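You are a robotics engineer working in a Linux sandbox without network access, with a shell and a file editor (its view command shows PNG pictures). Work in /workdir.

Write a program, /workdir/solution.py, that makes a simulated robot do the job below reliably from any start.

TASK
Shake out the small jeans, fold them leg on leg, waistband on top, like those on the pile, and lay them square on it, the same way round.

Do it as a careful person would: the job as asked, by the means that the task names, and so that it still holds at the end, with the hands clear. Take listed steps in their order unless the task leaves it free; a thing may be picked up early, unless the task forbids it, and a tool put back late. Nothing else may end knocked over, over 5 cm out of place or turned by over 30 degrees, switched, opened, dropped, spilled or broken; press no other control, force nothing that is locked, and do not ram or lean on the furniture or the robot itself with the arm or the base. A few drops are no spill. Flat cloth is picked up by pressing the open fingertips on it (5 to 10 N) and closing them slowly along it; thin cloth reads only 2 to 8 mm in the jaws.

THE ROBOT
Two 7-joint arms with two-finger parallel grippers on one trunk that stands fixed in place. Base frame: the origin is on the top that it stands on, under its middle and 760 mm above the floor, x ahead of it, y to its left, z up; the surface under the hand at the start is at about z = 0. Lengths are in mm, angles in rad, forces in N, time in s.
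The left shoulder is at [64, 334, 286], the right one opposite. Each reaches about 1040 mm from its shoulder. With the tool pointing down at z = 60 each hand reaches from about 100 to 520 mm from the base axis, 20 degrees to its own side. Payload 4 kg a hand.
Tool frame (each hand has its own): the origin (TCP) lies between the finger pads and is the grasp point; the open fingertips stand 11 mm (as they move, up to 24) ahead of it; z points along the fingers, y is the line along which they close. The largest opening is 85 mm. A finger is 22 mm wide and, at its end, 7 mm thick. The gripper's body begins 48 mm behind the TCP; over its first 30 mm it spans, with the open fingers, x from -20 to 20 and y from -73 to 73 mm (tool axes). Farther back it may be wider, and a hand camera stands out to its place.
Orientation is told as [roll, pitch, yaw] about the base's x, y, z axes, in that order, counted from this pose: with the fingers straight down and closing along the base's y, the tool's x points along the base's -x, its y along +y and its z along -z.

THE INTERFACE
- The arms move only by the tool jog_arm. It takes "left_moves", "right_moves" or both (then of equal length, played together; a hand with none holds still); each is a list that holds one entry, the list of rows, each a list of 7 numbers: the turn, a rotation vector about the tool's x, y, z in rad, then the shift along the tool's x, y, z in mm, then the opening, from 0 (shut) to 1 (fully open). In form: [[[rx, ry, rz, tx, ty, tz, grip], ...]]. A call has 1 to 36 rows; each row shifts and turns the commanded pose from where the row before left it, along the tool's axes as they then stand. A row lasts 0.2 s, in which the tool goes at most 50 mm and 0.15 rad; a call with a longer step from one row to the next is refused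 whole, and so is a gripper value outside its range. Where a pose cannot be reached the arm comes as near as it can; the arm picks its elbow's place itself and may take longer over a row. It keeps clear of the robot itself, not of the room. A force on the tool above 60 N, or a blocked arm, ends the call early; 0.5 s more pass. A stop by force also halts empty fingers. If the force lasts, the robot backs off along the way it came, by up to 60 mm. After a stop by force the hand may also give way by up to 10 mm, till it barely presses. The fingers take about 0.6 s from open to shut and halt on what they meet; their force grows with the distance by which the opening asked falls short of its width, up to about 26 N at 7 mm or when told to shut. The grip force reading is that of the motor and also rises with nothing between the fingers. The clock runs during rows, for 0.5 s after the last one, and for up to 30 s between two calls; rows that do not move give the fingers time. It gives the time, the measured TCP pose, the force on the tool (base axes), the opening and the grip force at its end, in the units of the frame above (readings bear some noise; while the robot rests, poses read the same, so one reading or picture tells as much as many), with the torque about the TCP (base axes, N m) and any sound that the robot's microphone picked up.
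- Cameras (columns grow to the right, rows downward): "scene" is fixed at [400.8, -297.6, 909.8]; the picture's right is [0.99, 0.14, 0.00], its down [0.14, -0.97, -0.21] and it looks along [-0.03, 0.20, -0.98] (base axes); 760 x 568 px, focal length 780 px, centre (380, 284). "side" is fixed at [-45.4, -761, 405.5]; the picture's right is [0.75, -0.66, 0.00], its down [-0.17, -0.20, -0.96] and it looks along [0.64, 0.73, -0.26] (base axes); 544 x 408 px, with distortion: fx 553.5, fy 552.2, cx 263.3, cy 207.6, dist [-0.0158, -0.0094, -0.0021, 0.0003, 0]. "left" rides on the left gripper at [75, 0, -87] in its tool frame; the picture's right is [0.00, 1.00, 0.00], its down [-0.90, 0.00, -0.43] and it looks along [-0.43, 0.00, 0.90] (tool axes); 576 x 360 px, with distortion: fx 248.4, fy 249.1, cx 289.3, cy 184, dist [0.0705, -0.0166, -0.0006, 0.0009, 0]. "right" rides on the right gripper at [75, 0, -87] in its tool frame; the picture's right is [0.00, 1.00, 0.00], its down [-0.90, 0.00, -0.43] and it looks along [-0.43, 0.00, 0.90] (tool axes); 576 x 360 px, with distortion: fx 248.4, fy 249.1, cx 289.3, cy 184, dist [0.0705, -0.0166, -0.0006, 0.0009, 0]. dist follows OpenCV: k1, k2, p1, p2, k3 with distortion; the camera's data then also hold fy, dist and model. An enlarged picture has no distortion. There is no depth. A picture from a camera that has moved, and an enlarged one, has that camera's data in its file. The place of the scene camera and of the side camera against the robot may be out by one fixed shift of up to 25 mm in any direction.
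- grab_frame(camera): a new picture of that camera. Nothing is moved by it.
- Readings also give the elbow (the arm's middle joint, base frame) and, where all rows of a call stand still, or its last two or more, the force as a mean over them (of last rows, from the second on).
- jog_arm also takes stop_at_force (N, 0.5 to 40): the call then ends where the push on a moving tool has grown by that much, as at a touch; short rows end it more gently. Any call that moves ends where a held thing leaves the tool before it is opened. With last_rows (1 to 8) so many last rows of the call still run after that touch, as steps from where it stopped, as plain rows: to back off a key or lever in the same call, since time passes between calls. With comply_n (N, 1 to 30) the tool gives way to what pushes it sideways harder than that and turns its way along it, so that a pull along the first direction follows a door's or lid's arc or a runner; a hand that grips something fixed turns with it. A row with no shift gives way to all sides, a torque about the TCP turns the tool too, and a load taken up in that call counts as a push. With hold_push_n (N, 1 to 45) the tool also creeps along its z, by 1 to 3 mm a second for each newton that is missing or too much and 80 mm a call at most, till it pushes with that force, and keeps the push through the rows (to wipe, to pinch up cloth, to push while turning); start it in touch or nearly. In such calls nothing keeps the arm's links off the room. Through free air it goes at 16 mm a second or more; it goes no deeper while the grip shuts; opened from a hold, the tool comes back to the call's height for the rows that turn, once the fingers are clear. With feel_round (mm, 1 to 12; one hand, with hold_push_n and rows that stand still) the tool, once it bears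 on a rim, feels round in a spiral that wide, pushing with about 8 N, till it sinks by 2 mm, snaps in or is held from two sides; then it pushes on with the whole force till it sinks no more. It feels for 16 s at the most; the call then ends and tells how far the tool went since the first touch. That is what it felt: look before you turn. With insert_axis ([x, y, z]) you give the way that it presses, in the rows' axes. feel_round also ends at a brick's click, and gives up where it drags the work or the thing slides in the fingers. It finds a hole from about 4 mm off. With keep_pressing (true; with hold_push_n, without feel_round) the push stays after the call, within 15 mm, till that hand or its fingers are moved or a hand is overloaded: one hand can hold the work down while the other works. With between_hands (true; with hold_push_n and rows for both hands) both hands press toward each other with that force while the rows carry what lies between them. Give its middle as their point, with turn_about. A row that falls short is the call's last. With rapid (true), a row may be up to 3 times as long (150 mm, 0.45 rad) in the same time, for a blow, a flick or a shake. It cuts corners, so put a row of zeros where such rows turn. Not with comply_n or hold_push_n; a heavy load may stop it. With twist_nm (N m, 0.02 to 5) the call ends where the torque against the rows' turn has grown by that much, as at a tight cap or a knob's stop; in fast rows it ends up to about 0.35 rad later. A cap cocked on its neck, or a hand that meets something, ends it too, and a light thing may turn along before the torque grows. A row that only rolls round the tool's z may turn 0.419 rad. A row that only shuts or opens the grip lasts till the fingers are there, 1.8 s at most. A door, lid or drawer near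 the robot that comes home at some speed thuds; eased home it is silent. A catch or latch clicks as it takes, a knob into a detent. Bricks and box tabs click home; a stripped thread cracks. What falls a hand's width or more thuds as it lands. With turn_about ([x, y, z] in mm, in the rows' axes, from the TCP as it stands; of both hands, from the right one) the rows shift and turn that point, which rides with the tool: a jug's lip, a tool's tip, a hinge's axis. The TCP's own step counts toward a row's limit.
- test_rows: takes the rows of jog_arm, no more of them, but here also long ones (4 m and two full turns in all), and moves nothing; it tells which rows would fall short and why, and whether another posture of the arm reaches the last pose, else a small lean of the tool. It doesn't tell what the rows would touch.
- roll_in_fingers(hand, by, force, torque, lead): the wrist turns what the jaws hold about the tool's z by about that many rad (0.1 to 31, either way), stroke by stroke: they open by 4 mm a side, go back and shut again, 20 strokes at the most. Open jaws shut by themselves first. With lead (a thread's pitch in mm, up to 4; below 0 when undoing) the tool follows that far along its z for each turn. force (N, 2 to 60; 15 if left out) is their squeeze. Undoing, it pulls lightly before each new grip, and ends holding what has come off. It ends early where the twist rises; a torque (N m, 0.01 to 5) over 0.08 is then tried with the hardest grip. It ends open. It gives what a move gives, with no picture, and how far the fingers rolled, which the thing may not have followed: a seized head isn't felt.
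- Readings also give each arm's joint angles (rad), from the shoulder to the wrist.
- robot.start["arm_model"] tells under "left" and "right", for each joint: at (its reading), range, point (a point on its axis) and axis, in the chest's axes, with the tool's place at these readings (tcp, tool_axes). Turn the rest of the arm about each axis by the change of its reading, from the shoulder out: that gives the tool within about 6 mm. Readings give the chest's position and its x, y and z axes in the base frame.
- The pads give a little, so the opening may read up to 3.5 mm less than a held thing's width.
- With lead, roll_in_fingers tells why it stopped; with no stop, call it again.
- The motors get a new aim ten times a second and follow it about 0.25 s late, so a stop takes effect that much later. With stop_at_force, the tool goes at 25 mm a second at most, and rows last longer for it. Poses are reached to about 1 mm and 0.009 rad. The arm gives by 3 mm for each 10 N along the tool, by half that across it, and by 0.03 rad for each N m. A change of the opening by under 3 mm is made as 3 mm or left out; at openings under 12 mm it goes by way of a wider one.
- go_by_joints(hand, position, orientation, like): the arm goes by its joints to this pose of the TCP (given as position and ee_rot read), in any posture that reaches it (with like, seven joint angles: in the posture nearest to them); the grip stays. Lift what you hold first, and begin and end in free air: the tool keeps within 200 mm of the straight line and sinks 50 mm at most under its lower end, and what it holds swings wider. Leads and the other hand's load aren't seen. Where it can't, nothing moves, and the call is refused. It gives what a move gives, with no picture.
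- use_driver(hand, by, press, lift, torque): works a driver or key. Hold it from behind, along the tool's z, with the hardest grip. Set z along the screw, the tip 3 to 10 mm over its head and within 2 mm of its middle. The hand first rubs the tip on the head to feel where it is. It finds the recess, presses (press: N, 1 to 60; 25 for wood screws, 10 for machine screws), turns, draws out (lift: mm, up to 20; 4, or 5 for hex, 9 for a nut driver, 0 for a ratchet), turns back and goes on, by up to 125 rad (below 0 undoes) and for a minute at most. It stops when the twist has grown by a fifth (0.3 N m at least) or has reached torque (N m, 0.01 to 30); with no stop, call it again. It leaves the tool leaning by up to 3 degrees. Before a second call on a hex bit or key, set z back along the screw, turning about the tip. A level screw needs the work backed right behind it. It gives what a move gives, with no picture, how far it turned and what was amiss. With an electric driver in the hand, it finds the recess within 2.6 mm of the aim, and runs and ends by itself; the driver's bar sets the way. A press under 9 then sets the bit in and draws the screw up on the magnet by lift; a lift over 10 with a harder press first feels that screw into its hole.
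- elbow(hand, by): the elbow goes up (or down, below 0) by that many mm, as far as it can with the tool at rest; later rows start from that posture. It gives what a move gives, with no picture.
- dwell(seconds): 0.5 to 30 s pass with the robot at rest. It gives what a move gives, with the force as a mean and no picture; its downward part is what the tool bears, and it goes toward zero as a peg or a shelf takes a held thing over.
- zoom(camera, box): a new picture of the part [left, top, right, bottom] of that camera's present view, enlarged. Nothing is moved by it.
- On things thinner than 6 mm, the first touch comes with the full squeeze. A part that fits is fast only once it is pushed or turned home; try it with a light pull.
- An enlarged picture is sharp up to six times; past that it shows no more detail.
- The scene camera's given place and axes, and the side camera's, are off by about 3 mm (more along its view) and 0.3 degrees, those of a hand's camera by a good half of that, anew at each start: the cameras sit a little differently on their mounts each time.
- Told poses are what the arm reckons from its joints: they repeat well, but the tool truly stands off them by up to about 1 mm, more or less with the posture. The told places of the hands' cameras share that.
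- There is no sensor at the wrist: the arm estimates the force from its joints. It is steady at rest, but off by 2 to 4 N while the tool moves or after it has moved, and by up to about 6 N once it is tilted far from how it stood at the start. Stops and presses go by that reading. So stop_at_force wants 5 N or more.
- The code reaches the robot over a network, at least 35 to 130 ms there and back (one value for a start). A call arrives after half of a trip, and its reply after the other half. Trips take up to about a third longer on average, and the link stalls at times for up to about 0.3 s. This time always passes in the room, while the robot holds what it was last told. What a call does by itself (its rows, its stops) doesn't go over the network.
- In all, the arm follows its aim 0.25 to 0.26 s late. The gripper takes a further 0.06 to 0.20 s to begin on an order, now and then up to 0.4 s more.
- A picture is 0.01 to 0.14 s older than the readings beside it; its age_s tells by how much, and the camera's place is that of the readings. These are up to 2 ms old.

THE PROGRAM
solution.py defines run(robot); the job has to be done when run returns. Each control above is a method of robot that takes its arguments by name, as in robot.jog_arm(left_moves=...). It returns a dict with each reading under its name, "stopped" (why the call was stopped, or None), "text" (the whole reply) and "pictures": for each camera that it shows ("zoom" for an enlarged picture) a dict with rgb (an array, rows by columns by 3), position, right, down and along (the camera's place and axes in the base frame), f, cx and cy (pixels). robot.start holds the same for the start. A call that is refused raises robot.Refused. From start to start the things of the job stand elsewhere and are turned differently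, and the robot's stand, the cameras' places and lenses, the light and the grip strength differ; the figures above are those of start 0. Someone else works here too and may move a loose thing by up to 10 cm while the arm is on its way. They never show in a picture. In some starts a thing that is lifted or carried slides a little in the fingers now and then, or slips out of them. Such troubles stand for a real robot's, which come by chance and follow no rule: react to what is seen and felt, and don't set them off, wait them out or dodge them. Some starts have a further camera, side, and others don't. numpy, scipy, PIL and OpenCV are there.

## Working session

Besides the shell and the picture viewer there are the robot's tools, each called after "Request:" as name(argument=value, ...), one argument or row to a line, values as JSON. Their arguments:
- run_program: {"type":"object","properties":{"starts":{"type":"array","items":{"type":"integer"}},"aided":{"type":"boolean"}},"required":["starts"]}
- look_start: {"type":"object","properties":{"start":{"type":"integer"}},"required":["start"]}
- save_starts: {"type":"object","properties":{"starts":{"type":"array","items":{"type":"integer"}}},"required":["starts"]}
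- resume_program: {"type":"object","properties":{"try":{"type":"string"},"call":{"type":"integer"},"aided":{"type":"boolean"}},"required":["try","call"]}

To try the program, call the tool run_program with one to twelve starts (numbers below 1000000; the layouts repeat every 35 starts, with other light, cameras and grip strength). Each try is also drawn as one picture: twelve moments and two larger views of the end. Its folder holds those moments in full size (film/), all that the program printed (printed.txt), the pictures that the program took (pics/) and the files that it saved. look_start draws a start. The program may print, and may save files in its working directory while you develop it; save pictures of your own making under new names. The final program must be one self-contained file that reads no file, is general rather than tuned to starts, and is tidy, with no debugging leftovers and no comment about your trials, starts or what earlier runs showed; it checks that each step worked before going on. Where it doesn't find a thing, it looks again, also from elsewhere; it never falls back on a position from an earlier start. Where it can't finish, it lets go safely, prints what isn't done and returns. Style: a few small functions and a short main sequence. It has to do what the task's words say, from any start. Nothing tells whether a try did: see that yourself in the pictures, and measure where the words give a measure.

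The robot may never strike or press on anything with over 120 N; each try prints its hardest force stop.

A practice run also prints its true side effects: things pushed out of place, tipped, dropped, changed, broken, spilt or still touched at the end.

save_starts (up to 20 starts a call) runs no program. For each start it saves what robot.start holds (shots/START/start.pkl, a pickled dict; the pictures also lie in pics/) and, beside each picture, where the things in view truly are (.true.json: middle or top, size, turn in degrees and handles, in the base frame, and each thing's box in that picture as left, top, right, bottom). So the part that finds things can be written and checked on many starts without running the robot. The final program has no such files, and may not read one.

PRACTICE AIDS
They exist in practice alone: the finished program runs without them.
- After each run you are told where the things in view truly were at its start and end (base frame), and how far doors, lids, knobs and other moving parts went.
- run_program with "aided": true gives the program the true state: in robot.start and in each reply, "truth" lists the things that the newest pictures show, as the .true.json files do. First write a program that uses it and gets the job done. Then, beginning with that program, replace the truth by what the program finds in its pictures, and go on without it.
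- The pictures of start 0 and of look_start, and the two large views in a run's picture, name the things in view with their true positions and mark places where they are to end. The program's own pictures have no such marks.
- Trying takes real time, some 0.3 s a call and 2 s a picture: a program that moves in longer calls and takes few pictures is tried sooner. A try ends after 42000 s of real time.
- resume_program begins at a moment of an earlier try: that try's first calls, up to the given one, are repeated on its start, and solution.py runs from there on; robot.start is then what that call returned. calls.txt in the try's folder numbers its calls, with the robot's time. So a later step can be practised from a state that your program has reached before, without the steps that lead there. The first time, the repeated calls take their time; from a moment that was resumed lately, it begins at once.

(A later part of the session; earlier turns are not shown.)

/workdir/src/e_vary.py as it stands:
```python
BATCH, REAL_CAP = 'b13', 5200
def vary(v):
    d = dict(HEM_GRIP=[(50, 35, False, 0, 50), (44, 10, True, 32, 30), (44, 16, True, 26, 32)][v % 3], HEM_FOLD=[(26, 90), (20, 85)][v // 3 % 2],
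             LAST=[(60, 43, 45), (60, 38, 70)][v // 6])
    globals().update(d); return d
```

View /workdir/viz/a.png

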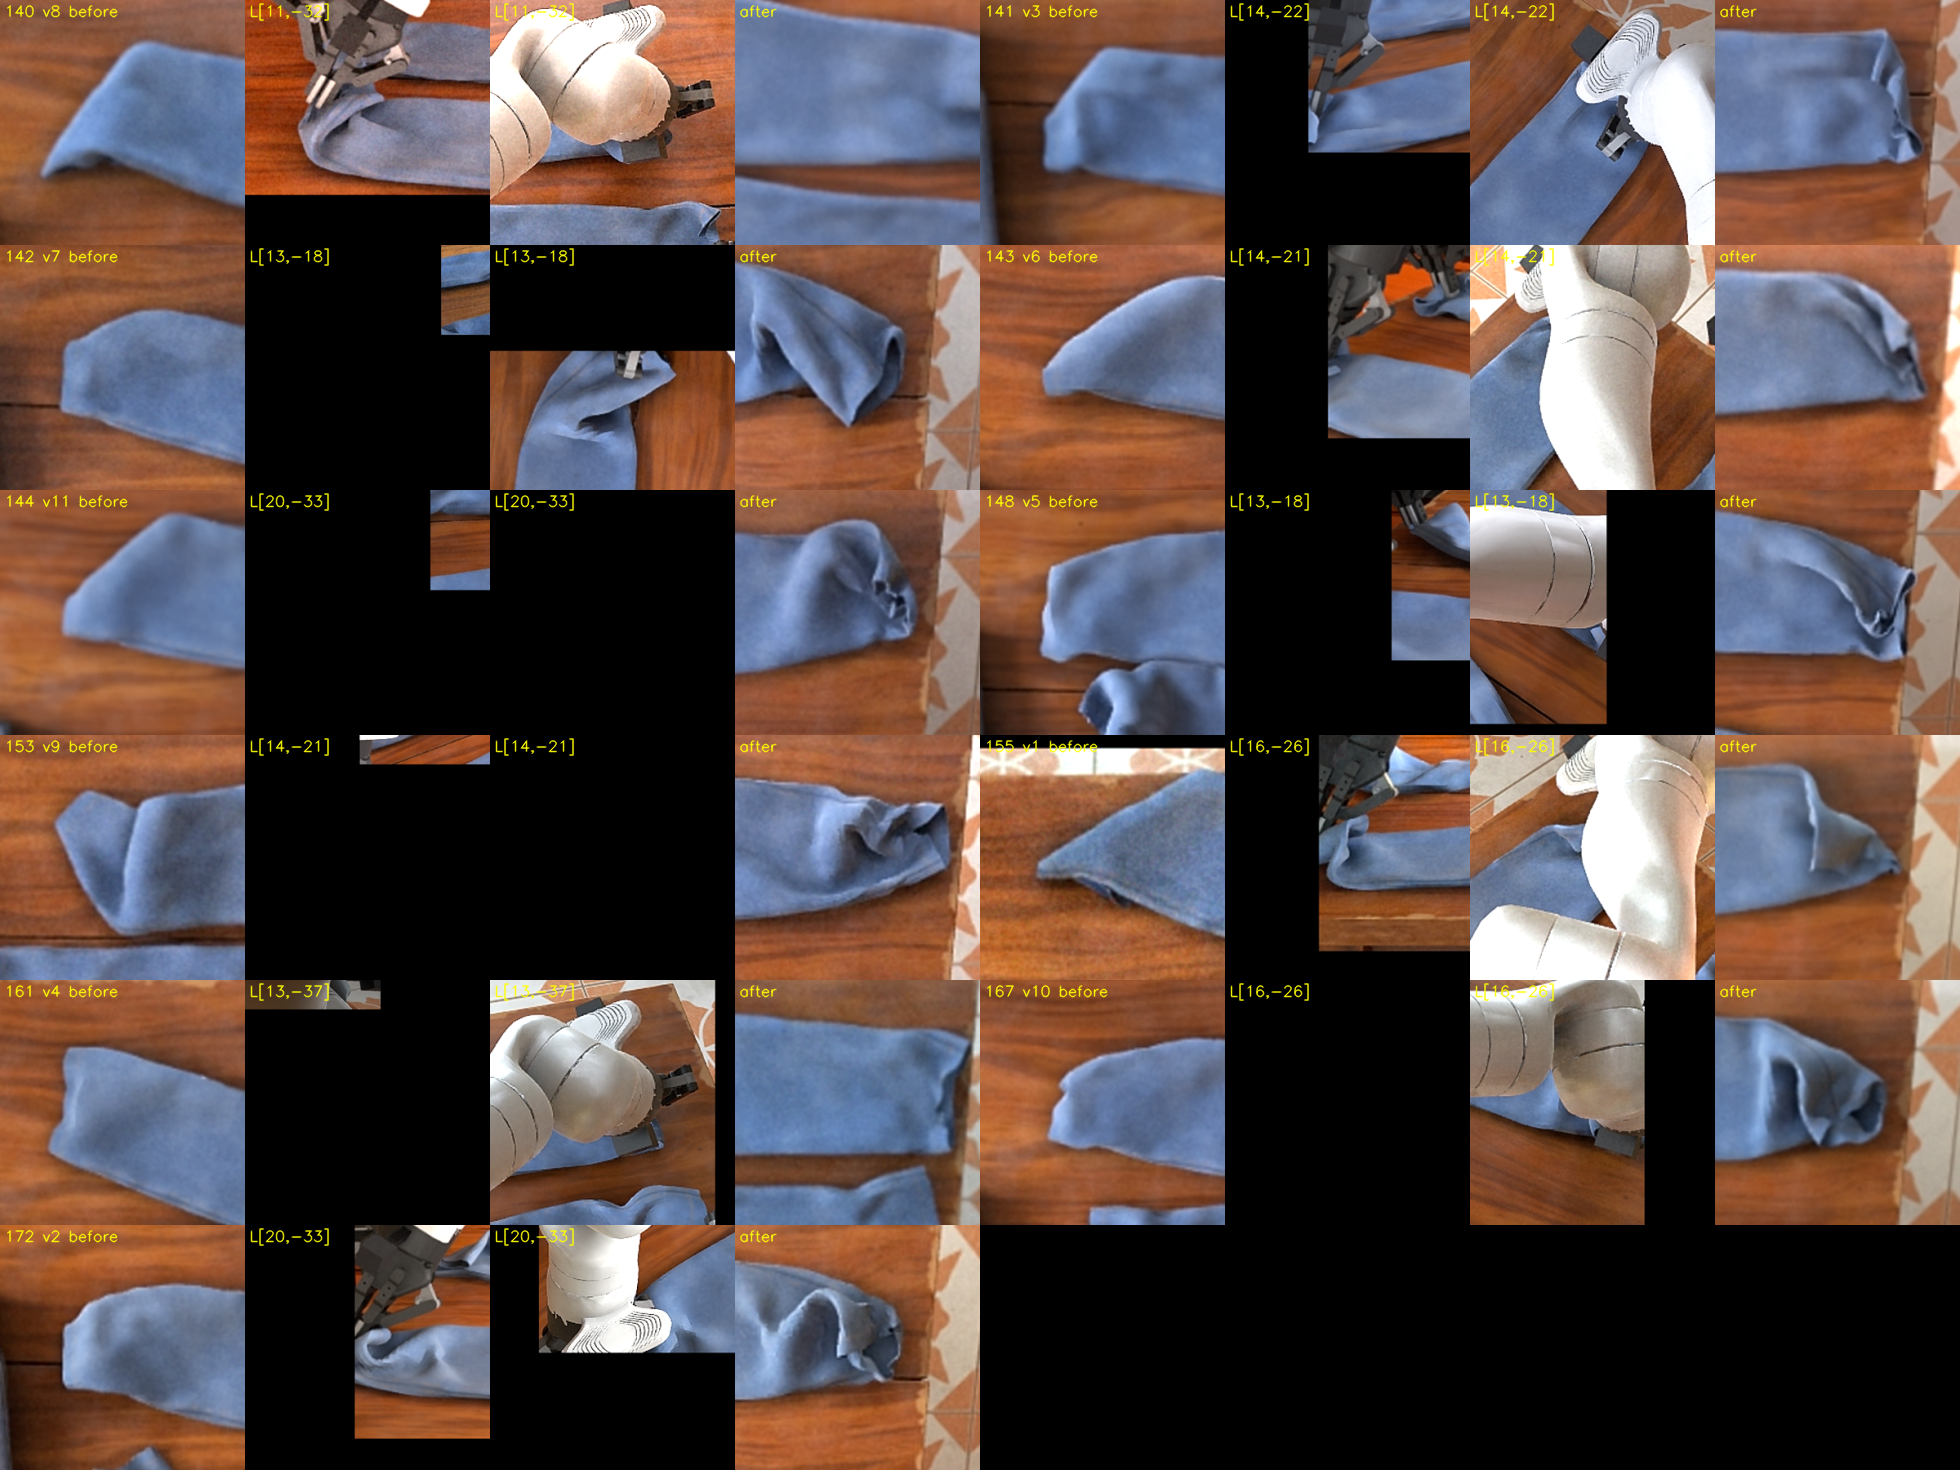

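```bash
cd /workdir; ls; wc -l src/*; cat tools/build.sh; cat src/c_task.py
```

```text
pics
runs
shots
solution.py
src
start0
tools
var
viz
  340 src/a_arms.py
  151 src/b_vision.py
  450 src/c_task.py
   75 src/d_dev.py
    5 src/e_vary.py
 1021 total
#!/bin/bash
cd /workdir/src
if [ "$1" = final ]; then cat a_arms.py b_vision.py c_task.py > ../solution.py; else cat a_arms.py b_vision.py c_task.py d_dev.py e_vary.py > ../solution.py; fi
wc -l ../solution.py
# ---------------------------------------------------------------- handling cloth

PUSH = 7
LEFT_REACH = -460  # the least y at which the left hand can lay cloth down
LAY_LENGTH = 730
WORKING_TIME = 1000  # no new attempt is begun after that many seconds
SHAKE = [(0, -135, 0), (0, 0, 0)] * 8 + [(0, 0, 0)] * 8
HEM_GRIP = (50, 35, False, 0, 40)
DEEP_GRIP = (80, 55)
HEM_FOLD = (26, 90)
LAST = (60, 43, 45)

# The jeans folded leg on leg: the middles of both ends, and how far the middle of their whole width
# lies left of the line between these.
Strip = namedtuple('Strip', 'waist hem bulge')


def touch(arms, spots, gap, wishes=None, z=4):
    """Presses open fingertips on the cloth. spots: hand -> (place, line of closing)."""
    poses = pinch_poses(spots, wishes or {})
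    arms.move(480, True, **{h: [p._replace(at=raised(p.at, z + 100), gap=gap)] for h, p in poses.items()})
    arms.move(240, True, **{h: [Pose(raised(p.at, z + 2 + 11 * np.sin(norm(p.lean))))] for h, p in poses.items()})
    arms.rest(4, spots, hold_push_n=PUSH)


def pinch(arms, edges, gap, inset, one_sided=False, wishes=None, z=4):
    """Pinches cloth by its edges (hand -> point, way into the cloth). One-sided, the inner finger keeps its place."""
    touch(arms, {h: (at + inset * way, way) for h, (at, way) in edges.items()}, gap, wishes, z)
    gaps = np.r_[np.linspace(gap, 0, int(np.ceil(gap / 7)) + 1)[1:], 0, 0]
    shifts = one_sided * (gap - np.maximum(gaps, 6)) / 2
    arms.play({h: [arms.pose(h)._replace(at=arms.pose(h).at + shift * raised(way), gap=g) for g, shift in zip(gaps, shifts)]
               for h, (_, way) in edges.items()}, hold_push_n=PUSH)


def lift_clear(arms, hands):
    arms.move(300, **{h: [arms.shifted(h, 50 * UP), arms.shifted(h, 110 * UP)._replace(gap=FULL)] for h in hands})


def release(arms, hands):
    arms.play({h: [arms.pose(h)._replace(gap=50)] for h in hands})
    lift_clear(arms, hands)


def stroke_out(arms, ways, gap, length):
    """Lets go of edges that curl up into the jaws: the finger behind stays put, then strokes them out along the ways."""
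    arms.play({h: [arms.pose(h)._replace(gap=14)] for h in ways})
    keys = {}
    for hand, way in ways.items():
        line = arms.turn(hand).apply((0, 1, 0))
        aside = raised((gap / 2 - 7) * abs(line[:2] @ way) * way, (gap / 2 + 7) * abs(line[2]))
        keys[hand] = [arms.shifted(hand, aside)._replace(gap=gap), arms.shifted(hand, aside + raised(length * way))]
    arms.move(70, **keys)
    lift_clear(arms, ways)


def beyond(pile, points):
    """How far points lie outside the pile."""
    return (np.abs((points - pile.centre) @ np.array([pile.along, left_of(pile.along)]).T) - pile.half).max(-1)


def clear_inset(pile, edges, gap, inset):
    """An inset, no less than the one given, at which the open fingers miss the pile."""
    insets = np.arange(inset, inset + 60, 3)
    clear = np.all([beyond(pile, at + insets[:, None] * way) > gap / 2 + 35 for at, way in edges.values()], 0)
    check(clear.any(), 'the jeans lie against the pile')
    return insets[clear][0]


def take(arms, pile, find, gap=50, inset=35, **how):
    """Pinches the edges that find() gives and lifts them a little; looks and pinches again after a miss."""
    for _ in range(3):
        edges = find(arms, pile)
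        pinch(arms, edges, gap, clear_inset(pile, edges, gap, inset), **how)
        if all(map(arms.holds, edges)):
            try:
                return arms.move(240, **{h: [arms.shifted(h, 40 * UP)] for h in edges})
            except Trouble as trouble:
                print('Pinching again:', trouble)
        release(arms, edges)
    raise Trouble('the fingers do not catch the cloth')


def park(arms):
    for hand in HANDS:
        with suppress(arms.robot.Refused):
            arms.swing(hand, look_pose(hand, np.array([450, 330 * SIDE[hand]])))


def put_down(arms, pile):
    """Trails whatever hangs from the hands along the free part of the table, lets go and takes the hands away."""
    hanging = [h for h in HANDS if arms.holds(h) and arms.pose(h).at[2] > 100]
    start, end = pile.centre[1] - 230, max(pile.centre[1] - 720, -430)
    keys = {h: [look_pose(h, np.array([450, (start + end) / 2 + 520 * SIDE[h]]))] for h in HANDS}
    for hand in hanging:
        x = lane(pile) + (105 * SIDE[hand] if len(hanging) == 2 else 30)
        height = max(arms.pose(hand).at[2], 300)
        keys[hand] = [Pose((x, start, height), None, UPRIGHT), Pose((x, start - 130, height * .8)), Pose((x, end, 50))]
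    with suppress(Trouble, arms.robot.Refused):
        if hanging:
            arms.move(260, **keys)
    with suppress(Trouble, arms.robot.Refused):
        arms.play({h: [arms.pose(h)._replace(gap=FULL)] * 2 for h in HANDS})
        low = {h: [arms.shifted(h, 130 * UP)] for h in HANDS if arms.pose(h).at[2] < 200}
        if low:
            arms.move(240, **low)
    park(arms)


# ---------------------------------------------------------------- looking

def above(pile):
    """The spot from which the left hand sees the pile best."""
    return np.maximum(pile.centre + 50 * X, (340, -np.inf))


def find_pile(arms, spots):
    """Looks for the pile from the given spots in turn, then closely from above it."""
    for spot in spots:
        picture, = arms.look(left=np.array(spot))
        pile = pile_in(picture)
        if pile:
            picture, = arms.look(360, left=above(pile))
            pile = pile_in(picture)
        if pile:
            turned = stitching(picture, pile, 1) > 2 * max(stitching(picture, pile, -1), .04)
            return pile._replace(along=-pile.along) if turned else pile
    raise Trouble('the pile is not in sight')


def follow_pile(arms, pile):
    """The pile as it stands now."""
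    seen = pile_in(arms.look(360, left=above(pile))[0]) or pile
    return seen._replace(along=seen.along * np.sign(seen.along @ pile.along))


def lane(pile):
    """The x of the line beside the pile along which the jeans are laid out."""
    return min(pile.centre[0] + 125, 400)


def scan(arms, pile, z=6, x=None):
    """The jeans as both hands see them along the lane, or along another x."""
    x, y = (x or lane(pile)) + 35, pile.centre[1]
    return jeans_in(arms.look(left=np.array([x, y - 250]), right=np.array([x, y - 740])), pile, z)


def find_loose_end(arms, pile):
    tip, way = loose_end(scan(arms, pile, 15, max(scan(arms, pile)[:, 0].mean(), 350)))
    arms.look(left=np.array([450, max(tip[1], 0) + 330]))
    return {'right': (tip + 25 * way, left_of(unit(outward('right', tip))))}


def find_tail(arms, pile, spot):
    end, way = leg_end(jeans_in(arms.look(left=spot), pile), Y)
    check(end[1] > arms.pose('right').at[1] + 120, 'no leg trails on the table')
    return {'left': (end, -way)}


def find_waist(arms, pile):
    normal, near, far = waist_edge(scan(arms, pile), Y)
    check(205 < distance(near, far) < 285, 'the waistband does not lie open')
    inward = 38 * toward(near, far)
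    return {'right': (near + inward, -normal), 'left': (far - inward, -normal)}


def find_hems(arms, pile):
    points = scan(arms, pile)
    depth = points[:, 1].max() - points[:, 1]
    band = points[(depth > 150) & (depth < 230), 0]
    check(len(band) and np.ptp(band) > 170, 'the legs do not lie side by side')
    side = np.sign(points[:, 0] - (band.min() + band.max()) / 2)
    ends = {h: leg_end(points[(side == SIDE[h]) & (depth < 300)], Y) for h in HANDS}
    check(abs(ends['left'][0] - ends['right'][0])[1] < 120, 'the legs do not lie side by side')
    return {h: (end, -way) for h, (end, way) in ends.items()}


def lies_flat(points):
    """Whether a patch has the length and, all along, the width of jeans that lie open, waist toward the pile."""
    normal, near, far = waist_edge(points, Y)
    depth = ((near + far) / 2 - points) @ normal
    least = {30: 243, 100: 278, 160: 286, 380: 248, 460: 226, 540: 214, 620: 180}
    widths = np.array([(np.abs(depth - station) < 10).sum() * CELL ** 2 / 20 for station in least])
    log('   flat', depth.max(), widths, np.degrees(heading(normal)))
    return 675 < depth.max() < 765 and widths[0] < 305 and all(widths > list(least.values()))


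def find_fold(arms, pile):
    """For each hand, a point on the outer seam of the far leg and its match on the near leg."""
    points = scan(arms, pile)
    check(lies_flat(points), 'the jeans do not lie flat')
    normal, near, far = waist_edge(points, Y)
    middle, across = (near + far) / 2, left_of(-normal)
    goal, start = middle - 85 * normal + spans(points, middle, -normal, [85]).T * across
    near_hem, far_hem = (points[np.argmax(points @ (side * across - normal))] for side in (-1, 1))
    hem = far_hem + 25 * toward(far_hem, start)
    return {'left': (start, goal), 'right': (hem, goal + distance(start, hem) * toward(goal, near_hem))}


def find_strip(arms, pile):
    points = scan(arms, pile, 10)
    waist, hem = (leg_end(points, way)[0] for way in (Y, -Y))
    check(665 < distance(waist, hem) < 770, 'the legs do not lie on each other')
    edges = spans(points, waist, toward(waist, hem), np.arange(20, 660, 20))
    log('   strip', np.ptp(edges), distance(waist, hem), edges[::3].T)
    check(np.ptp(edges) < 215, 'the legs do not lie on each other')
    return Strip(waist, hem, (edges.min() + edges.max()) / 2)


def overhang(arms, pile):
    """How far cloth sticks out over the edges that the pile had, each seen from straight above."""
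    axes, out = np.array([pile.along, left_of(pile.along)]), []
    for corner in ((1, -1), (-1, 1)):
        picture, = arms.look(400, left=np.maximum(pile.centre + corner * pile.half @ axes, (300, -np.inf)))
        found = patches([picture], PILE_TOP + 25)
        check(found, 'the pile is not in sight')
        points = min(found, key=lambda patch: distance(patch.mean(0), pile.centre))
        out += list(((points - pile.centre) @ axes.T * corner).max(0) - pile.half)
    log('   overhang far right near left', np.array(out))
    return max(out)


# ---------------------------------------------------------------- the steps

def shake(arms):
    """Jerks both hands to and fro, then lets the jeans come to rest."""
    rest = {h: arms.pose(h) for h in HANDS}
    rows = [rest]
    for offset in SHAKE:
        row = {h: pose._replace(at=pose.at + offset) for h, pose in rest.items()}
        for hand, other in (HANDS[::-1], HANDS) * any(offset):
            row[hand] = eased(hand, row[hand], posture(other, *row[other][:3])[0])
        for hand, last in rows[-1].items():
            step = row[hand].lean - last.lean
            row[hand] = row[hand]._replace(lean=last.lean + step * min(1, .42 / norm(step)[0]))
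        rows.append(row)
    log('   crowd', max(np.sqrt(crowding(*(posture(h, *row[h][:3])[0] for h in HANDS))) for row in rows))
    arms.play({h: [row[h] for row in rows[1:]] for h in HANDS}, rapid=True)


def shake_and_lay(arms, pile, half, start=None, longer=0):
    """Lifts the jeans with the hands side by side, shakes them and lays them along the lane, away from the pile."""
    def along_lane(hand, y, z, lean):
        yaw = np.pi * np.round(arms.pose(hand).yaw / np.pi)
        return Pose(np.array([lane(pile) + half * SIDE[hand], y, z]), yaw, lean * Y * (hand == 'right'))

    check(all(map(arms.holds, HANDS)), 'the jeans slipped from a hand')
    beside, top = pile.centre[1] - 70, 745 + longer
    start = start or beside
    end = max(start - LAY_LENGTH - longer, LEFT_REACH - longer / 2)
    arms.move(350, **{h: [arms.shifted(h, 100 * UP * (arms.pose(h).at[2] < 200)), along_lane(h, beside, top, 1.1),
                          along_lane(h, start, top, 1.1)] for h in HANDS})
    shake(arms)
    last = np.array([end + 60, top + 47 - start + end, .1])
    bend = np.array([start - 175, top - 140, .6])
    for path in ([(start - 60, top - 75, .9), bend, (bend + last) / 2], [last, (end, 12, 0)]):
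        arms.move(220, **{h: [along_lane(h, *place) for place in path] for h in HANDS})
        arms.raise_elbow('right')


def open_waist(arms, pile):
    """Trails the jeans from one end, takes the leg that hung lowest as well, and lays them out by these two."""
    take(arms, pile, find_loose_end, 60, 0, z=8)
    y = min(-420, pile.centre[1] - 560)
    spot = np.array([480, y + 300])
    for height in (1065, 765):
        top = np.array([410, y + 480, height])
        way = outward('right', top)
        arms.move(400, right=[arms.shifted('right', 160 * UP * (height > 1000)), Pose(top, way, 1.9 * unit(way))],
                  left=[Pose(), look_pose('left', np.array([450, 400]))])
        arms.rest(3, ['right'])
        arms.move(200, right=[Pose(top - (0, 130, 50)), Pose(top - (0, 480, 210), 0., 1.42 * unit(-.7))],
                  left=[Pose(), look_pose('left', spot)])
        with suppress(Trouble):
            take(arms, pile, partial(find_tail, spot=spot))
        if arms.holds('left') or not arms.holds('right'):
            break
    arms.move(350, right=[Pose((540, y + 190, 770), 0., 1.3 * X)], left=[arms.shifted('left', raised(60 * Y, 170))])
    shake_and_lay(arms, pile, 130)
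    release(arms, HANDS)


def lay_by_hems(arms, pile):
    """Lays the jeans out with the waistband beside the pile. One hand draws them on where two cannot reach."""
    gap, inset, one_sided, longer, stroke = HEM_GRIP
    take(arms, pile, find_hems, gap, inset, one_sided=one_sided)
    start = max(pile.centre[1] - 70, LEFT_REACH + LAY_LENGTH + longer / 2)
    short = start - pile.centre[1] + 70
    shake_and_lay(arms, pile, 75 if short > 30 else 105, start, longer)
    stroke_out(arms, {h: -Y for h in HANDS}, 40, stroke)
    if short > 30:
        arms.look(left=np.array([lane(pile) + 35, pile.centre[1] - 150]))
        touch(arms, {'right': (np.array([lane(pile), LEFT_REACH + 10]), X)}, FULL)
        now = arms.pose('right')
        steps = np.linspace(0, short, int(short / 20) + 2)[1:]
        arms.play({'right': [now._replace(at=now.at - (0, y, 0)) for y in steps]}, hold_push_n=10)
        lift_clear(arms, ['right'])


def shake_out(arms, pile):
    """Shakes the jeans by the waistband, which untwists the legs, then by the hems, until they lie flat."""
    for _ in range(3):
        take(arms, pile, find_waist)
        shake_and_lay(arms, pile, distance(*(arms.pose(h).at for h in HANDS)) / 2 - 2)
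        release(arms, HANDS)
        lay_by_hems(arms, pile)
        if lies_flat(scan(arms, pile)):
            return
        print('Shaking again: the jeans do not lie flat')
        cap(arms)
    raise Trouble('the jeans do not come to lie flat')


def fold_legs(arms, pile):
    """Turns the far leg over onto the near one."""
    ends = {}

    def edges(*_):
        ends.update(find_fold(arms, pile))
        return {h: (start, toward(start, goal)) for h, (start, goal) in ends.items()}

    take(arms, pile, edges, 44, 5, one_sided=True)
    keys = {}
    for hand, (start, goal) in ends.items():
        way, start = toward(start, goal), arms.pose(hand).at[:2]
        reach = distance(start, goal) / 2
        keys[hand] = [Pose(raised(start + .7 * reach * way, .8 * reach - 10)),
                      Pose(raised(goal - (22 + .7 * reach) * way, .8 * reach + 5), None, UPRIGHT),
                      Pose(raised(goal - 22 * way, 18))]
    arms.move(160, **keys)
    stroke_out(arms, {h: toward(*ends[h]) for h in HANDS}, 40, 28)


def lift_strip(arms, pile):
    """Takes the folded jeans by both ends, through all layers."""
    gap, inset = DEEP_GRIP
    lean = -np.clip((distance(pile.centre, SHOULDER['right'][:2]) - 580) / 330, 0, .7) * X
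    for _ in range(3):
        strip = find_strip(arms, pile)
        way = toward(strip.waist, strip.hem)
        edges = {'left': (strip.waist, way), 'right': (strip.hem, -way)}
        inset = clear_inset(pile, edges, gap, inset)
        pinch(arms, edges, gap, inset, True, {'right': lean}, 8)
        pinched = {h: arms.pose(h) for h in HANDS}
        if all(map(arms.holds, HANDS)):
            arms.move(240, **{h: [arms.shifted(h, raised(SIDE[h] * 150 * way, 200))] for h in HANDS})
            extra(arms, 'lifted', 'left')
            thick = min(arms.now[h + '_grip_width'] for h in HANDS) > 6.2
            if thick and not denim_at(arms.picture('right'), strip.hem - 50 * way):
                return strip, inset + gap / 2, pinched
            arms.move(200, **{h: [pose._replace(at=pose.at + 15 * UP)] for h, pose in pinched.items()})
        print('Pinching again: the fingers have not caught all layers')
        stroke_out(arms, {h: -SIDE[h] * way for h in HANDS}, 45, 45)
        inset += 8
    raise Trouble('the fingers do not catch both legs')


def on_pile(pile, x, y, z):
    return raised(pile.centre + x * pile.along + y * left_of(pile.along), PILE_TOP + z)


def stack(arms, pile, strip, held, pinched):
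    """Lowers the middle of the strip onto the pile, then folds the hems in and the waistband over them."""
    def hanging(hand, reach, drop=0):
        """Where a hand holds its half of the strip over the pile, reach away from the strip's middle."""
        return on_pile(pile, 12 + SIDE[hand] * reach, strip.bulge - sway[hand], height[hand] - drop)

    length, way = distance(strip.waist, strip.hem), toward(strip.hem, strip.waist)
    slack = {'left': 368 - held, 'right': length - 378 - held}
    reach = {h: 48 * np.arcsinh(slack[h] / 48) for h in HANDS}
    height = {h: np.hypot(slack[h], 48) - 48 for h in HANDS}
    turn = wrap(heading(pile.along) - heading(way))
    lean = {h: norm(pinched[h].lean) * unit(heading(pinched[h].lean) + turn) for h in HANDS}
    middle, sway = sum(arms.pose(h).at[:2] for h in HANDS) / 2, dict.fromkeys(HANDS, 0)
    arms.move(240, **{h: [Pose(raised(middle + SIDE[h] * reach[h] * way, height[h] + 115)),
                          Pose(raised((middle + pile.centre) / 2 + SIDE[h] * reach[h] * unit(heading(way) + turn / 2),
                                      height[h] + 115), pinched[h].yaw + turn / 2),
                          Pose(hanging(h, reach[h], -37), pinched[h].yaw + turn, lean[h])] for h in HANDS})
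    sway = {h: 40 * (arms.pose(h).lean - lean[h]) @ left_of(pile.along) for h in HANDS}
    log('   sway', sway, lean)
    arms.play({h: [arms.pose(h)._replace(at=hanging(h, reach[h], -37))] * 5 for h in HANDS})
    extra(arms, 'U', 'side', 'left', 'right')
    arms.move(120, left=[Pose(hanging('left', reach['left'])), Pose(hanging('left', 185, 75))],
              right=[Pose(hanging('right', reach['right'])), Pose(hanging('right', reach['right'], 65))])
    z, stroke = HEM_FOLD
    arms.move(140, right=[Pose(on_pile(pile, length - 652 - held, strip.bulge, z))])
    stroke_out(arms, {'right': pile.along}, 40, stroke)
    arms.move(400, right=[look_pose('right', pile.centre + 60 * X - 290 * Y)])
    extra(arms, 'hems', 'right')
    gap, z, stroke = LAST
    arms.move(140, left=[Pose(on_pile(pile, 100, strip.bulge - 8, height['left'] - 50)),
                         Pose(on_pile(pile, held - 130, strip.bulge - 12, z))])
    extra(arms, 'held', 'right')
    stroke_out(arms, {'left': -pile.along}, gap, stroke)


def pat(arms, pile):
    """Presses the waistband and the far fold down."""
    for x in (-98, 108):
        spot = on_pile(pile, x, -25 * (x < 0), 0)[:2]
        extra(arms, 'pat', 'side', 'right')
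        touch(arms, {'left': (spot, left_of(pile.along))}, FULL, z=PILE_TOP + 40)
        arms.rest(2, ['left'], hold_push_n=14)
        lift_clear(arms, ['left'])


def loosen(arms, pile):
    """Lifts the jeans by their top layer alone, off the pile if they lie there, so that they fall open."""
    try:
        points = scan(arms, pile)
        check(len(points) * CELL ** 2 > 30000, 'the jeans lie on the pile')
        end, way = leg_end(points, Y)
        spot, z = end - clear_inset(pile, {'left': (end, -way)}, 50, 40) * way + 25 * left_of(way), 8
        arms.look(right=np.array([450, min(spot[1] - 450, -330)]))
    except Trouble:
        spot, way, z = on_pile(pile, -80, 10, 0)[:2], pile.along, PILE_TOP + 35
    for gap in (30, 45, 60):
        pinch(arms, {'left': (spot, way)}, gap, 0, z=z)
        if arms.holds('left'):
            return arms.move(350, left=[arms.shifted('left', 150 * UP), Pose((430, pile.centre[1] - 150, 850), 0.)],
                             right=[look_pose('right', np.array([450, pile.centre[1] - 740]))])
        release(arms, ['left'])


def fold_and_stack(arms, pile):
    open_waist(arms, pile)
    shake_out(arms, pile)
    fold_legs(arms, pile)
    pile = follow_pile(arms, pile)
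    stack(arms, pile, *lift_strip(arms, pile))
    pat(arms, pile)
    return overhang(arms, pile)


def run(robot):
    arms = Arms(robot)
    park(arms)
    pile = find_pile(arms, [(450, 330), (500, 80), (450, 550)])
    while arms.now['time_s'] < WORKING_TIME:
        try:
            out = fold_and_stack(arms, pile)
            print('The jeans lie on the pile and stick out by %.0f mm.' % out)
            check(out < -50, 'the jeans do not lie square')
            return
        except (Trouble, robot.Refused) as trouble:
            print('Starting again:', trouble)
            put_down(arms, pile)
            with suppress(Trouble, robot.Refused):
                loosen(arms, pile)
            put_down(arms, pile)
    print('Not done: the jeans are not folded and stacked.')
```

```bash
cd /workdir; cat src/a_arms.py
```

```text
"""Shakes out a pair of jeans, folds them leg on leg and stacks them on the pile."""
import re
from collections import namedtuple
from contextlib import suppress
from functools import partial

import cv2
import numpy as np
from scipy.optimize import minimize
from scipy.spatial.transform import Rotation

HANDS = ('left', 'right')
SIDE = {'left': 1, 'right': -1}
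SHOULDER = {h: np.array([60., 330 * SIDE[h], 286]) for h in HANDS}
UPPER_ARM, FOREARM, TOOL = 421., 314., 330.
ELBOW_ROOM = {'left': 185, 'right': 70}  # how far an elbow may swing out behind its shoulder
POSTS = np.array([[0, 0, 45, 2000], [60, 330, 52, 330], [60, -330, 52, 330]])  # x, y, radius, height
RADII = np.array([25, 38, 38, 48, 30, 50, 48, 45, 45, 50, 50])  # balls along an arm, from the fingers on
DOWN = np.diag([-1., 1, -1])
UP = np.array([0, 0, 1.])
X, Y = np.eye(2)
UPRIGHT = np.zeros(2)
FULL = 85.
LEANS = np.array([(x, y) for x in np.arange(-10, 11) for y in np.arange(-10, 11) if np.hypot(x, y) < 10.5]) * .2

# A pose of a hand. at: the point between the fingertips; yaw: heading of its camera side; lean: level
# vector toward which the fingers are tipped, by its length in rad; gap: opening. None is "as before".
Pose = namedtuple('Pose', 'at yaw lean gap', defaults=(None,) * 4)


class Trouble(Exception):
    """A step did not work."""


def check(condition, trouble):
    if not condition:
        raise Trouble(trouble)


# ---------------------------------------------------------------- geometry

def unit(angle):
    return np.stack([np.cos(angle), np.sin(angle)], -1)


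def heading(v):
    return np.arctan2(v[..., 1], v[..., 0])


def wrap(angle):
    return (angle + np.pi) % (2 * np.pi) - np.pi


def norm(v):
    return np.linalg.norm(v, axis=-1, keepdims=True) + 1e-9


def distance(a, b):
    return np.linalg.norm(a - b, axis=-1)


def toward(a, b):
    return (b - a) / norm(b - a)


def dot(a, b):
    return (a * b).sum(-1, keepdims=True)


def left_of(v):
    return np.stack([-v[..., 1], v[..., 0]], -1)


def raised(xy, z=0.):
    xy = np.asarray(xy, float)
    return np.concatenate([xy, np.broadcast_to(z, xy[..., :1].shape)], -1)


def tool_axes(yaw, lean):
    """The tool's x and z axes."""
    tilt = norm(lean)
    way, ahead = raised(lean / tilt), raised(unit(yaw))
    x = ahead + dot(ahead, way) * ((np.cos(tilt) - 1) * way + np.sin(tilt) * UP)
    return x, np.sin(tilt) * way - np.cos(tilt) * UP


def rotation(yaw, lean):
    x, z = tool_axes(yaw, lean)
    return Rotation.from_matrix(np.stack([x, np.cross(z, x), z], -1))


def outward(hand, at):
    return heading(at[..., :2] - SHOULDER[hand][:2])


# ---------------------------------------------------------------- arm model

def tip_reach(gap):
    """How far the fingertips stand ahead of the TCP."""
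    return 11 + 57 * (np.sqrt(1 - (gap / 114 - .1045) ** 2) - .7675)


def tcp(pose):
    return pose.at - tip_reach(pose.gap) * tool_axes(pose.yaw, pose.lean)[1]


def posture(hand, at, yaw, lean):
    """Balls that stand for the arm, and the summed squares of how far (mm) it is past its limits."""
    x, z = tool_axes(yaw, lean)
    y = np.cross(z, x)
    wrist = at - TOOL * z
    far = norm(wrist - SHOULDER[hand])
    way = (wrist - SHOULDER[hand]) / far
    side = np.cross(UP, way)
    off_axis = norm(side) * far
    side = side / norm(side)
    along = np.clip((far ** 2 + UPPER_ARM ** 2 - FOREARM ** 2) / (2 * far), -UPPER_ARM, UPPER_ARM)
    elbow = SHOULDER[hand] + along * way + np.sqrt(UPPER_ARM ** 2 - along ** 2) * np.cross(way, side)
    fore = (wrist - elbow) / norm(wrist - elbow)
    hinge = np.cross(fore, z)
    bend = np.arctan2(norm(hinge), dot(fore, z))
    roll = np.arctan2(norm(np.cross(side, hinge)), dot(side, hinge))
    spin = np.arctan2(norm(np.cross(y, hinge)), -dot(y, hinge))
    balls = np.stack([at - 30 * z, at - 85 * z + 35 * y, at - 85 * z - 35 * y, at - 170 * z, at - 108 * z + 75 * x,
                      at - 230 * z + 20 * x, wrist, wrist - 105 * fore, wrist - 210 * fore, elbow,
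                      (elbow + SHOULDER[hand]) / 2], -2)
    aside = distance(balls[..., :8, None, :2], POSTS[:, :2])
    above = np.maximum(balls[..., :8, None, 2] - POSTS[:, 3], 0)
    into_posts = RADII[:8, None] + POSTS[:, 2] + 28 - np.hypot(aside, above)
    behind = dot(elbow - SHOULDER[hand], np.cross(UP, side))
    excess = np.concatenate([
        far - 700, 275 - far, 130 - off_axis, -wrist[..., :1], behind - ELBOW_ROOM[hand], 300 * (bend - 1.85),
        300 * (.4 - bend), 300 * (roll - 2.1), 300 * (spin - 2.5), RADII[1:] + 8 - balls[..., 1:, 2],
        into_posts.max(-1)], -1)
    return balls, (np.maximum(excess, 0) ** 2).sum(-1)


def crowding(one, other):
    """The same measure for two arms that come too near each other."""
    gaps = distance(one[..., :, None, :], other[..., None, :, :]) - RADII[:, None] - RADII
    return (np.maximum(25 - gaps, 0) ** 2).sum((-1, -2))


def cheapest_chain(costs, first):
    """One of LEANS for each row of costs, so that costs and changes of lean are least in all."""
    change = 1500 * ((LEANS[:, None] - LEANS) ** 2).sum(-1)
    totals = [1500 * ((LEANS - first) ** 2).sum(-1) + costs[0]]
    for cost in costs[1:]:
        totals.append((totals[-1] + change).min(1) + cost)
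    chain = [totals[-1].argmin()]
    for total in totals[-2::-1]:
        chain.append((total + change[chain[-1]]).argmin())
    return LEANS[chain[::-1]]


def settle_leans(at, yaw, wish, first, exact):
    """Leans along both hands' paths: smooth, near those wished, reachable and clear of each other."""
    probes = np.concatenate([np.zeros((1, 4)), 1e-5 * np.eye(4)]).reshape(5, 2, 1, 2)
    weight = np.full(wish.shape, 120.)
    weight[exact, -1] = 2e4

    def strain(lean):
        arms = [posture(h, at[i], yaw[i], lean[..., i, :, :]) for i, h in enumerate(HANDS)]
        return arms[0][1] + arms[1][1] + crowding(arms[0][0], arms[1][0])

    def cost(flat):
        lean = flat.reshape(wish.shape)
        bad = strain(lean + probes)
        steps = np.diff(lean, axis=1, prepend=first[:, None])
        slope = (bad[1:] - bad[0]).reshape(2, 2, -1).transpose(0, 2, 1) / 1e-5
        slope += 2 * weight * (lean - wish) - 2 * 1500 * np.diff(steps, axis=1, append=0)
        return bad[0].sum() + (weight * (lean - wish) ** 2).sum() + 1500 * (steps ** 2).sum(), slope.ravel()

    def refined(guess):
        fit = minimize(cost, guess.ravel(), jac=True, method='L-BFGS-B', options={'maxiter': 70, 'ftol': 1e-5})
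        lean = fit.x.reshape(wish.shape)
        lean[exact, -1] = wish[exact, -1]
        return lean, np.sqrt(strain(lean).max())

    best = refined(wish + (first - wish[:, 0])[:, None] * np.linspace(1, 0, wish.shape[1] + 1)[1:, None])
    if best[1] < 12:
        return best
    guess = best[0].copy()
    for i in (0, 1, 0):
        other = posture(HANDS[1 - i], at[1 - i], yaw[1 - i], guess[1 - i])[0]
        balls, bad = posture(HANDS[i], at[i][:, None], yaw[i][:, None] + 0 * LEANS[:, 0], LEANS)
        off = (weight[i][:, None] * (LEANS - wish[i][:, None]) ** 2).sum(-1)
        guess[i] = cheapest_chain(bad + crowding(balls, other[:, None]) + off, first[i])
    return min(best, refined(guess), key=lambda found: found[1])


def pinch_poses(spots, wishes):
    """Easiest poses with both fingertips on the table. spots: hand -> (place, line of closing)."""
    tilt, side = (grid.reshape(-1, 1) for grid in np.meshgrid(np.radians(np.arange(-48., 61, 3)), (1, -1)))
    poses, balls, cost = {}, [], 0
    for hand, (xy, across) in spots.items():
        ahead = side * left_of(across)
        twist, lean = wrap(heading(ahead) - outward(hand, xy)), tilt * ahead
        yaw = outward(hand, xy) + twist
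        arm, bad = posture(hand, np.array([[raised(xy, 5)], [raised(xy, 105)]]), yaw, lean)
        cost = np.add.outer(cost, bad.sum(0) + 60 * distance(lean, wishes.get(hand, UPRIGHT)) ** 2 + 20 * twist ** 2)
        poses[hand] = [Pose(xy, *pair) for pair in zip(yaw, lean)]
        balls.append(arm[0])
    if len(spots) == 2:
        cost = cost + 2 * crowding(balls[0][:, None], balls[1])
    return {hand: poses[hand][n] for hand, n in zip(spots, np.unravel_index(cost.argmin(), cost.shape))}


def eased(hand, pose, other=np.inf):
    """The pose with the least change of lean that brings it within easy reach and clear of the other arm's balls."""
    leans = pose.lean + LEANS / 2
    balls, cost = posture(hand, pose.at, np.full(len(leans), pose.yaw), leans)
    cost += 400 * distance(leans, pose.lean) ** 2 + crowding(balls, other + 0 * balls[0])
    return pose._replace(lean=leans[cost.argmin()])


def look_pose(hand, xy, z=450):
    """A pose whose camera looks down on xy."""
    return eased(hand, Pose(raised(xy - 56 * X, z), 0., .18 * X, FULL))


# ---------------------------------------------------------------- motion

class Arms:
    """Moves the hands and keeps the latest readings."""

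    def __init__(self, robot):
        self.robot, self.now = robot, robot.start
        self.gap = {h: FULL for h in HANDS}

    def turn(self, hand):
        return Rotation.from_matrix(Rotation.from_euler('xyz', self.now[hand + '_ee_rot']).as_matrix() @ DOWN)

    def pose(self, hand):
        x, _, z = self.turn(hand).as_matrix().T
        at = self.now[hand + '_position'] + tip_reach(self.gap[hand]) * z
        lean = z[:2] / norm(z[:2]) * np.arccos(np.clip(-z[2], -1, 1))
        yaw = heading(Rotation.from_rotvec(raised(left_of(lean))).apply(x))
        return Pose(at, outward(hand, at) + wrap(yaw - outward(hand, at)), lean, self.gap[hand])

    def shifted(self, hand, by):
        return Pose(self.pose(hand).at + by)

    def holds(self, hand):
        return self.gap[hand] == 0 and self.now[hand + '_grip_width'] > 1

    def picture(self, hand):
        return self.robot.grab_frame(camera=hand)['pictures'][hand]

    def rows(self, hand, path):
        at, turn, rows = self.now[hand + '_position'], self.turn(hand), []
        for pose in path:
            then = rotation(pose.yaw, pose.lean)
            rows.append([*(turn.inv() * then).as_rotvec().tolist(), *turn.inv().apply(tcp(pose) - at).tolist(),
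                         float(pose.gap / FULL)])
            at, turn = tcp(pose), then
        return [rows]

    def play(self, paths, **options):
        """Runs paths (hand: list of poses, one a row). Goes on where only a fold has slipped from a grip."""
        holding = [h for h in HANDS if self.holds(h)]
        for _ in range(8):
            self.now = self.robot.jog_arm(**{h + '_moves': self.rows(h, paths[h][:36]) for h in paths}, **options)
            stop = self.now['stopped']
            slip = re.search(r'row (\d+).*left the tool', stop or '')
            done = max(int(slip[1]) - 2, 0) if slip else 36
            self.gap.update({h: paths[h][:max(done, 1)][-1].gap for h in paths})
            check(slip or not stop, stop)
            check(all(self.holds(h) or self.gap[h] for h in holding), 'the jeans slipped from a hand')
            if not slip and 'hold_push_n' not in options:
                short = max(distance(self.pose(h).at, paths[h][:36][-1].at) for h in paths)
                check(short < 35, 'a hand did not get to its place')
            paths = {h: path[done:] for h, path in paths.items()}
            if not any(paths.values()):
                return
        raise Trouble('the jeans keep slipping')

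    def rest(self, rows, hands=HANDS, **options):
        self.play({h: [self.pose(h)] * rows for h in hands}, **options)

    def plan(self, exact, keys):
        """Close-set poses of both hands through their key poses, as rows of seven numbers."""
        lines = [[np.hstack(self.pose(h))] for h in HANDS]
        for n in range(max(map(len, keys.values()))):
            for hand, line in zip(HANDS, lines):
                key = (keys.get(hand, [])[n:] or [Pose()])[0]
                line.append(np.hstack([old if new is None else new for old, new in zip(np.split(line[-1], [3, 4, 6]), key)]))
        lines = np.array(lines)
        steps = np.diff(lines, axis=1)
        counts = np.ceil(np.maximum(norm(steps[..., :3]) / 60, norm(steps[..., 3:6]) / .25).max(0)[:, 0]).astype(int)
        fine = np.concatenate([lines[:, n, None] + steps[:, n, None] * np.arange(1, c + 1)[:, None] / c
                               for n, c in enumerate(counts)], 1)
        exact = np.array([exact or h not in keys for h in HANDS])
        fine[..., 4:6], self.strain = settle_leans(fine[..., :3], fine[..., 3], fine[..., 4:6], lines[:, 0, 4:6], exact)
        check(self.strain < 50, 'there is no clear way for the arms')
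        return np.concatenate([lines[:, :1], fine], 1)

    def move(self, speed=220, exact=False, **keys):
        """Moves the hands through their key poses at up to speed mm/s; exact keeps the last lean as given."""
        fine = self.plan(exact, keys)
        steps = np.diff(fine, axis=1)
        turns = np.array([(r[:-1].inv() * r[1:]).magnitude() for r in (rotation(f[:, 3], f[:, 4:6]) for f in fine)])
        shifts = norm(steps[..., :3])[..., 0] + 24 * turns
        rows = np.max([shifts / (speed / 5), turns / max(.13, speed / 1750), np.abs(steps[..., 6]) / 25], (0, 1))
        clock = np.r_[0, np.cumsum(rows + 1e-6)]
        ticks = np.linspace(0, clock[-1], int(np.ceil(clock[-1])) + 1)[1:]
        paths = {}
        for hand, line in zip(HANDS, fine):
            if hand in keys or np.abs(line - line[0]).max() > .06:
                table = np.stack([np.interp(ticks, clock, column) for column in line.T], 1)
                paths[hand] = [Pose(r[:3], r[3], r[4:6], r[6]) for r in table]
        self.play(paths, rapid=True)

    def raise_elbow(self, hand):
        """Brings an elbow that has drifted sideways back to the top, where the arm model has it."""
        top, elbow = posture(hand, *self.pose(hand)[:3])[0][9], self.now[hand + '_elbow']
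        if distance(top, elbow) > 80:
            with suppress(self.robot.Refused):
                self.now = self.robot.elbow(hand=hand, by=float(max(top[2] - elbow[2], 0) + 20))

    def swing(self, hand, pose):
        """Goes to a pose by the joints, into the posture that the arm model expects."""
        pose = pose._replace(gap=self.gap[hand])
        way = outward(hand, posture(hand, *pose[:3])[0][6])
        euler = Rotation.from_matrix(rotation(pose.yaw, pose.lean).as_matrix() @ DOWN).as_euler('xyz')
        like = SIDE[hand] * np.array([-way, 0, 0, 0, 0, 0, way - pose.yaw]) + [0, 0, 0, 1.6, 0, 1.2, 0]
        self.now = self.robot.go_by_joints(hand=hand, position=tcp(pose).tolist(), orientation=euler.tolist(),
                                           like=like.tolist())

    def look(self, z=450, **spots):
        """Pictures taken from above the given spots."""
        for hand, xy in spots.items():
            pose = look_pose(hand, xy, z)
            try:
                if distance(self.pose(hand).at, pose.at) > 10:
                    self.swing(hand, pose)
            except self.robot.Refused:
                self.move(400, True, **{h: [look_pose(h, spots[h], z)] for h in spots})
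        return [self.picture(h) for h in spots]
```

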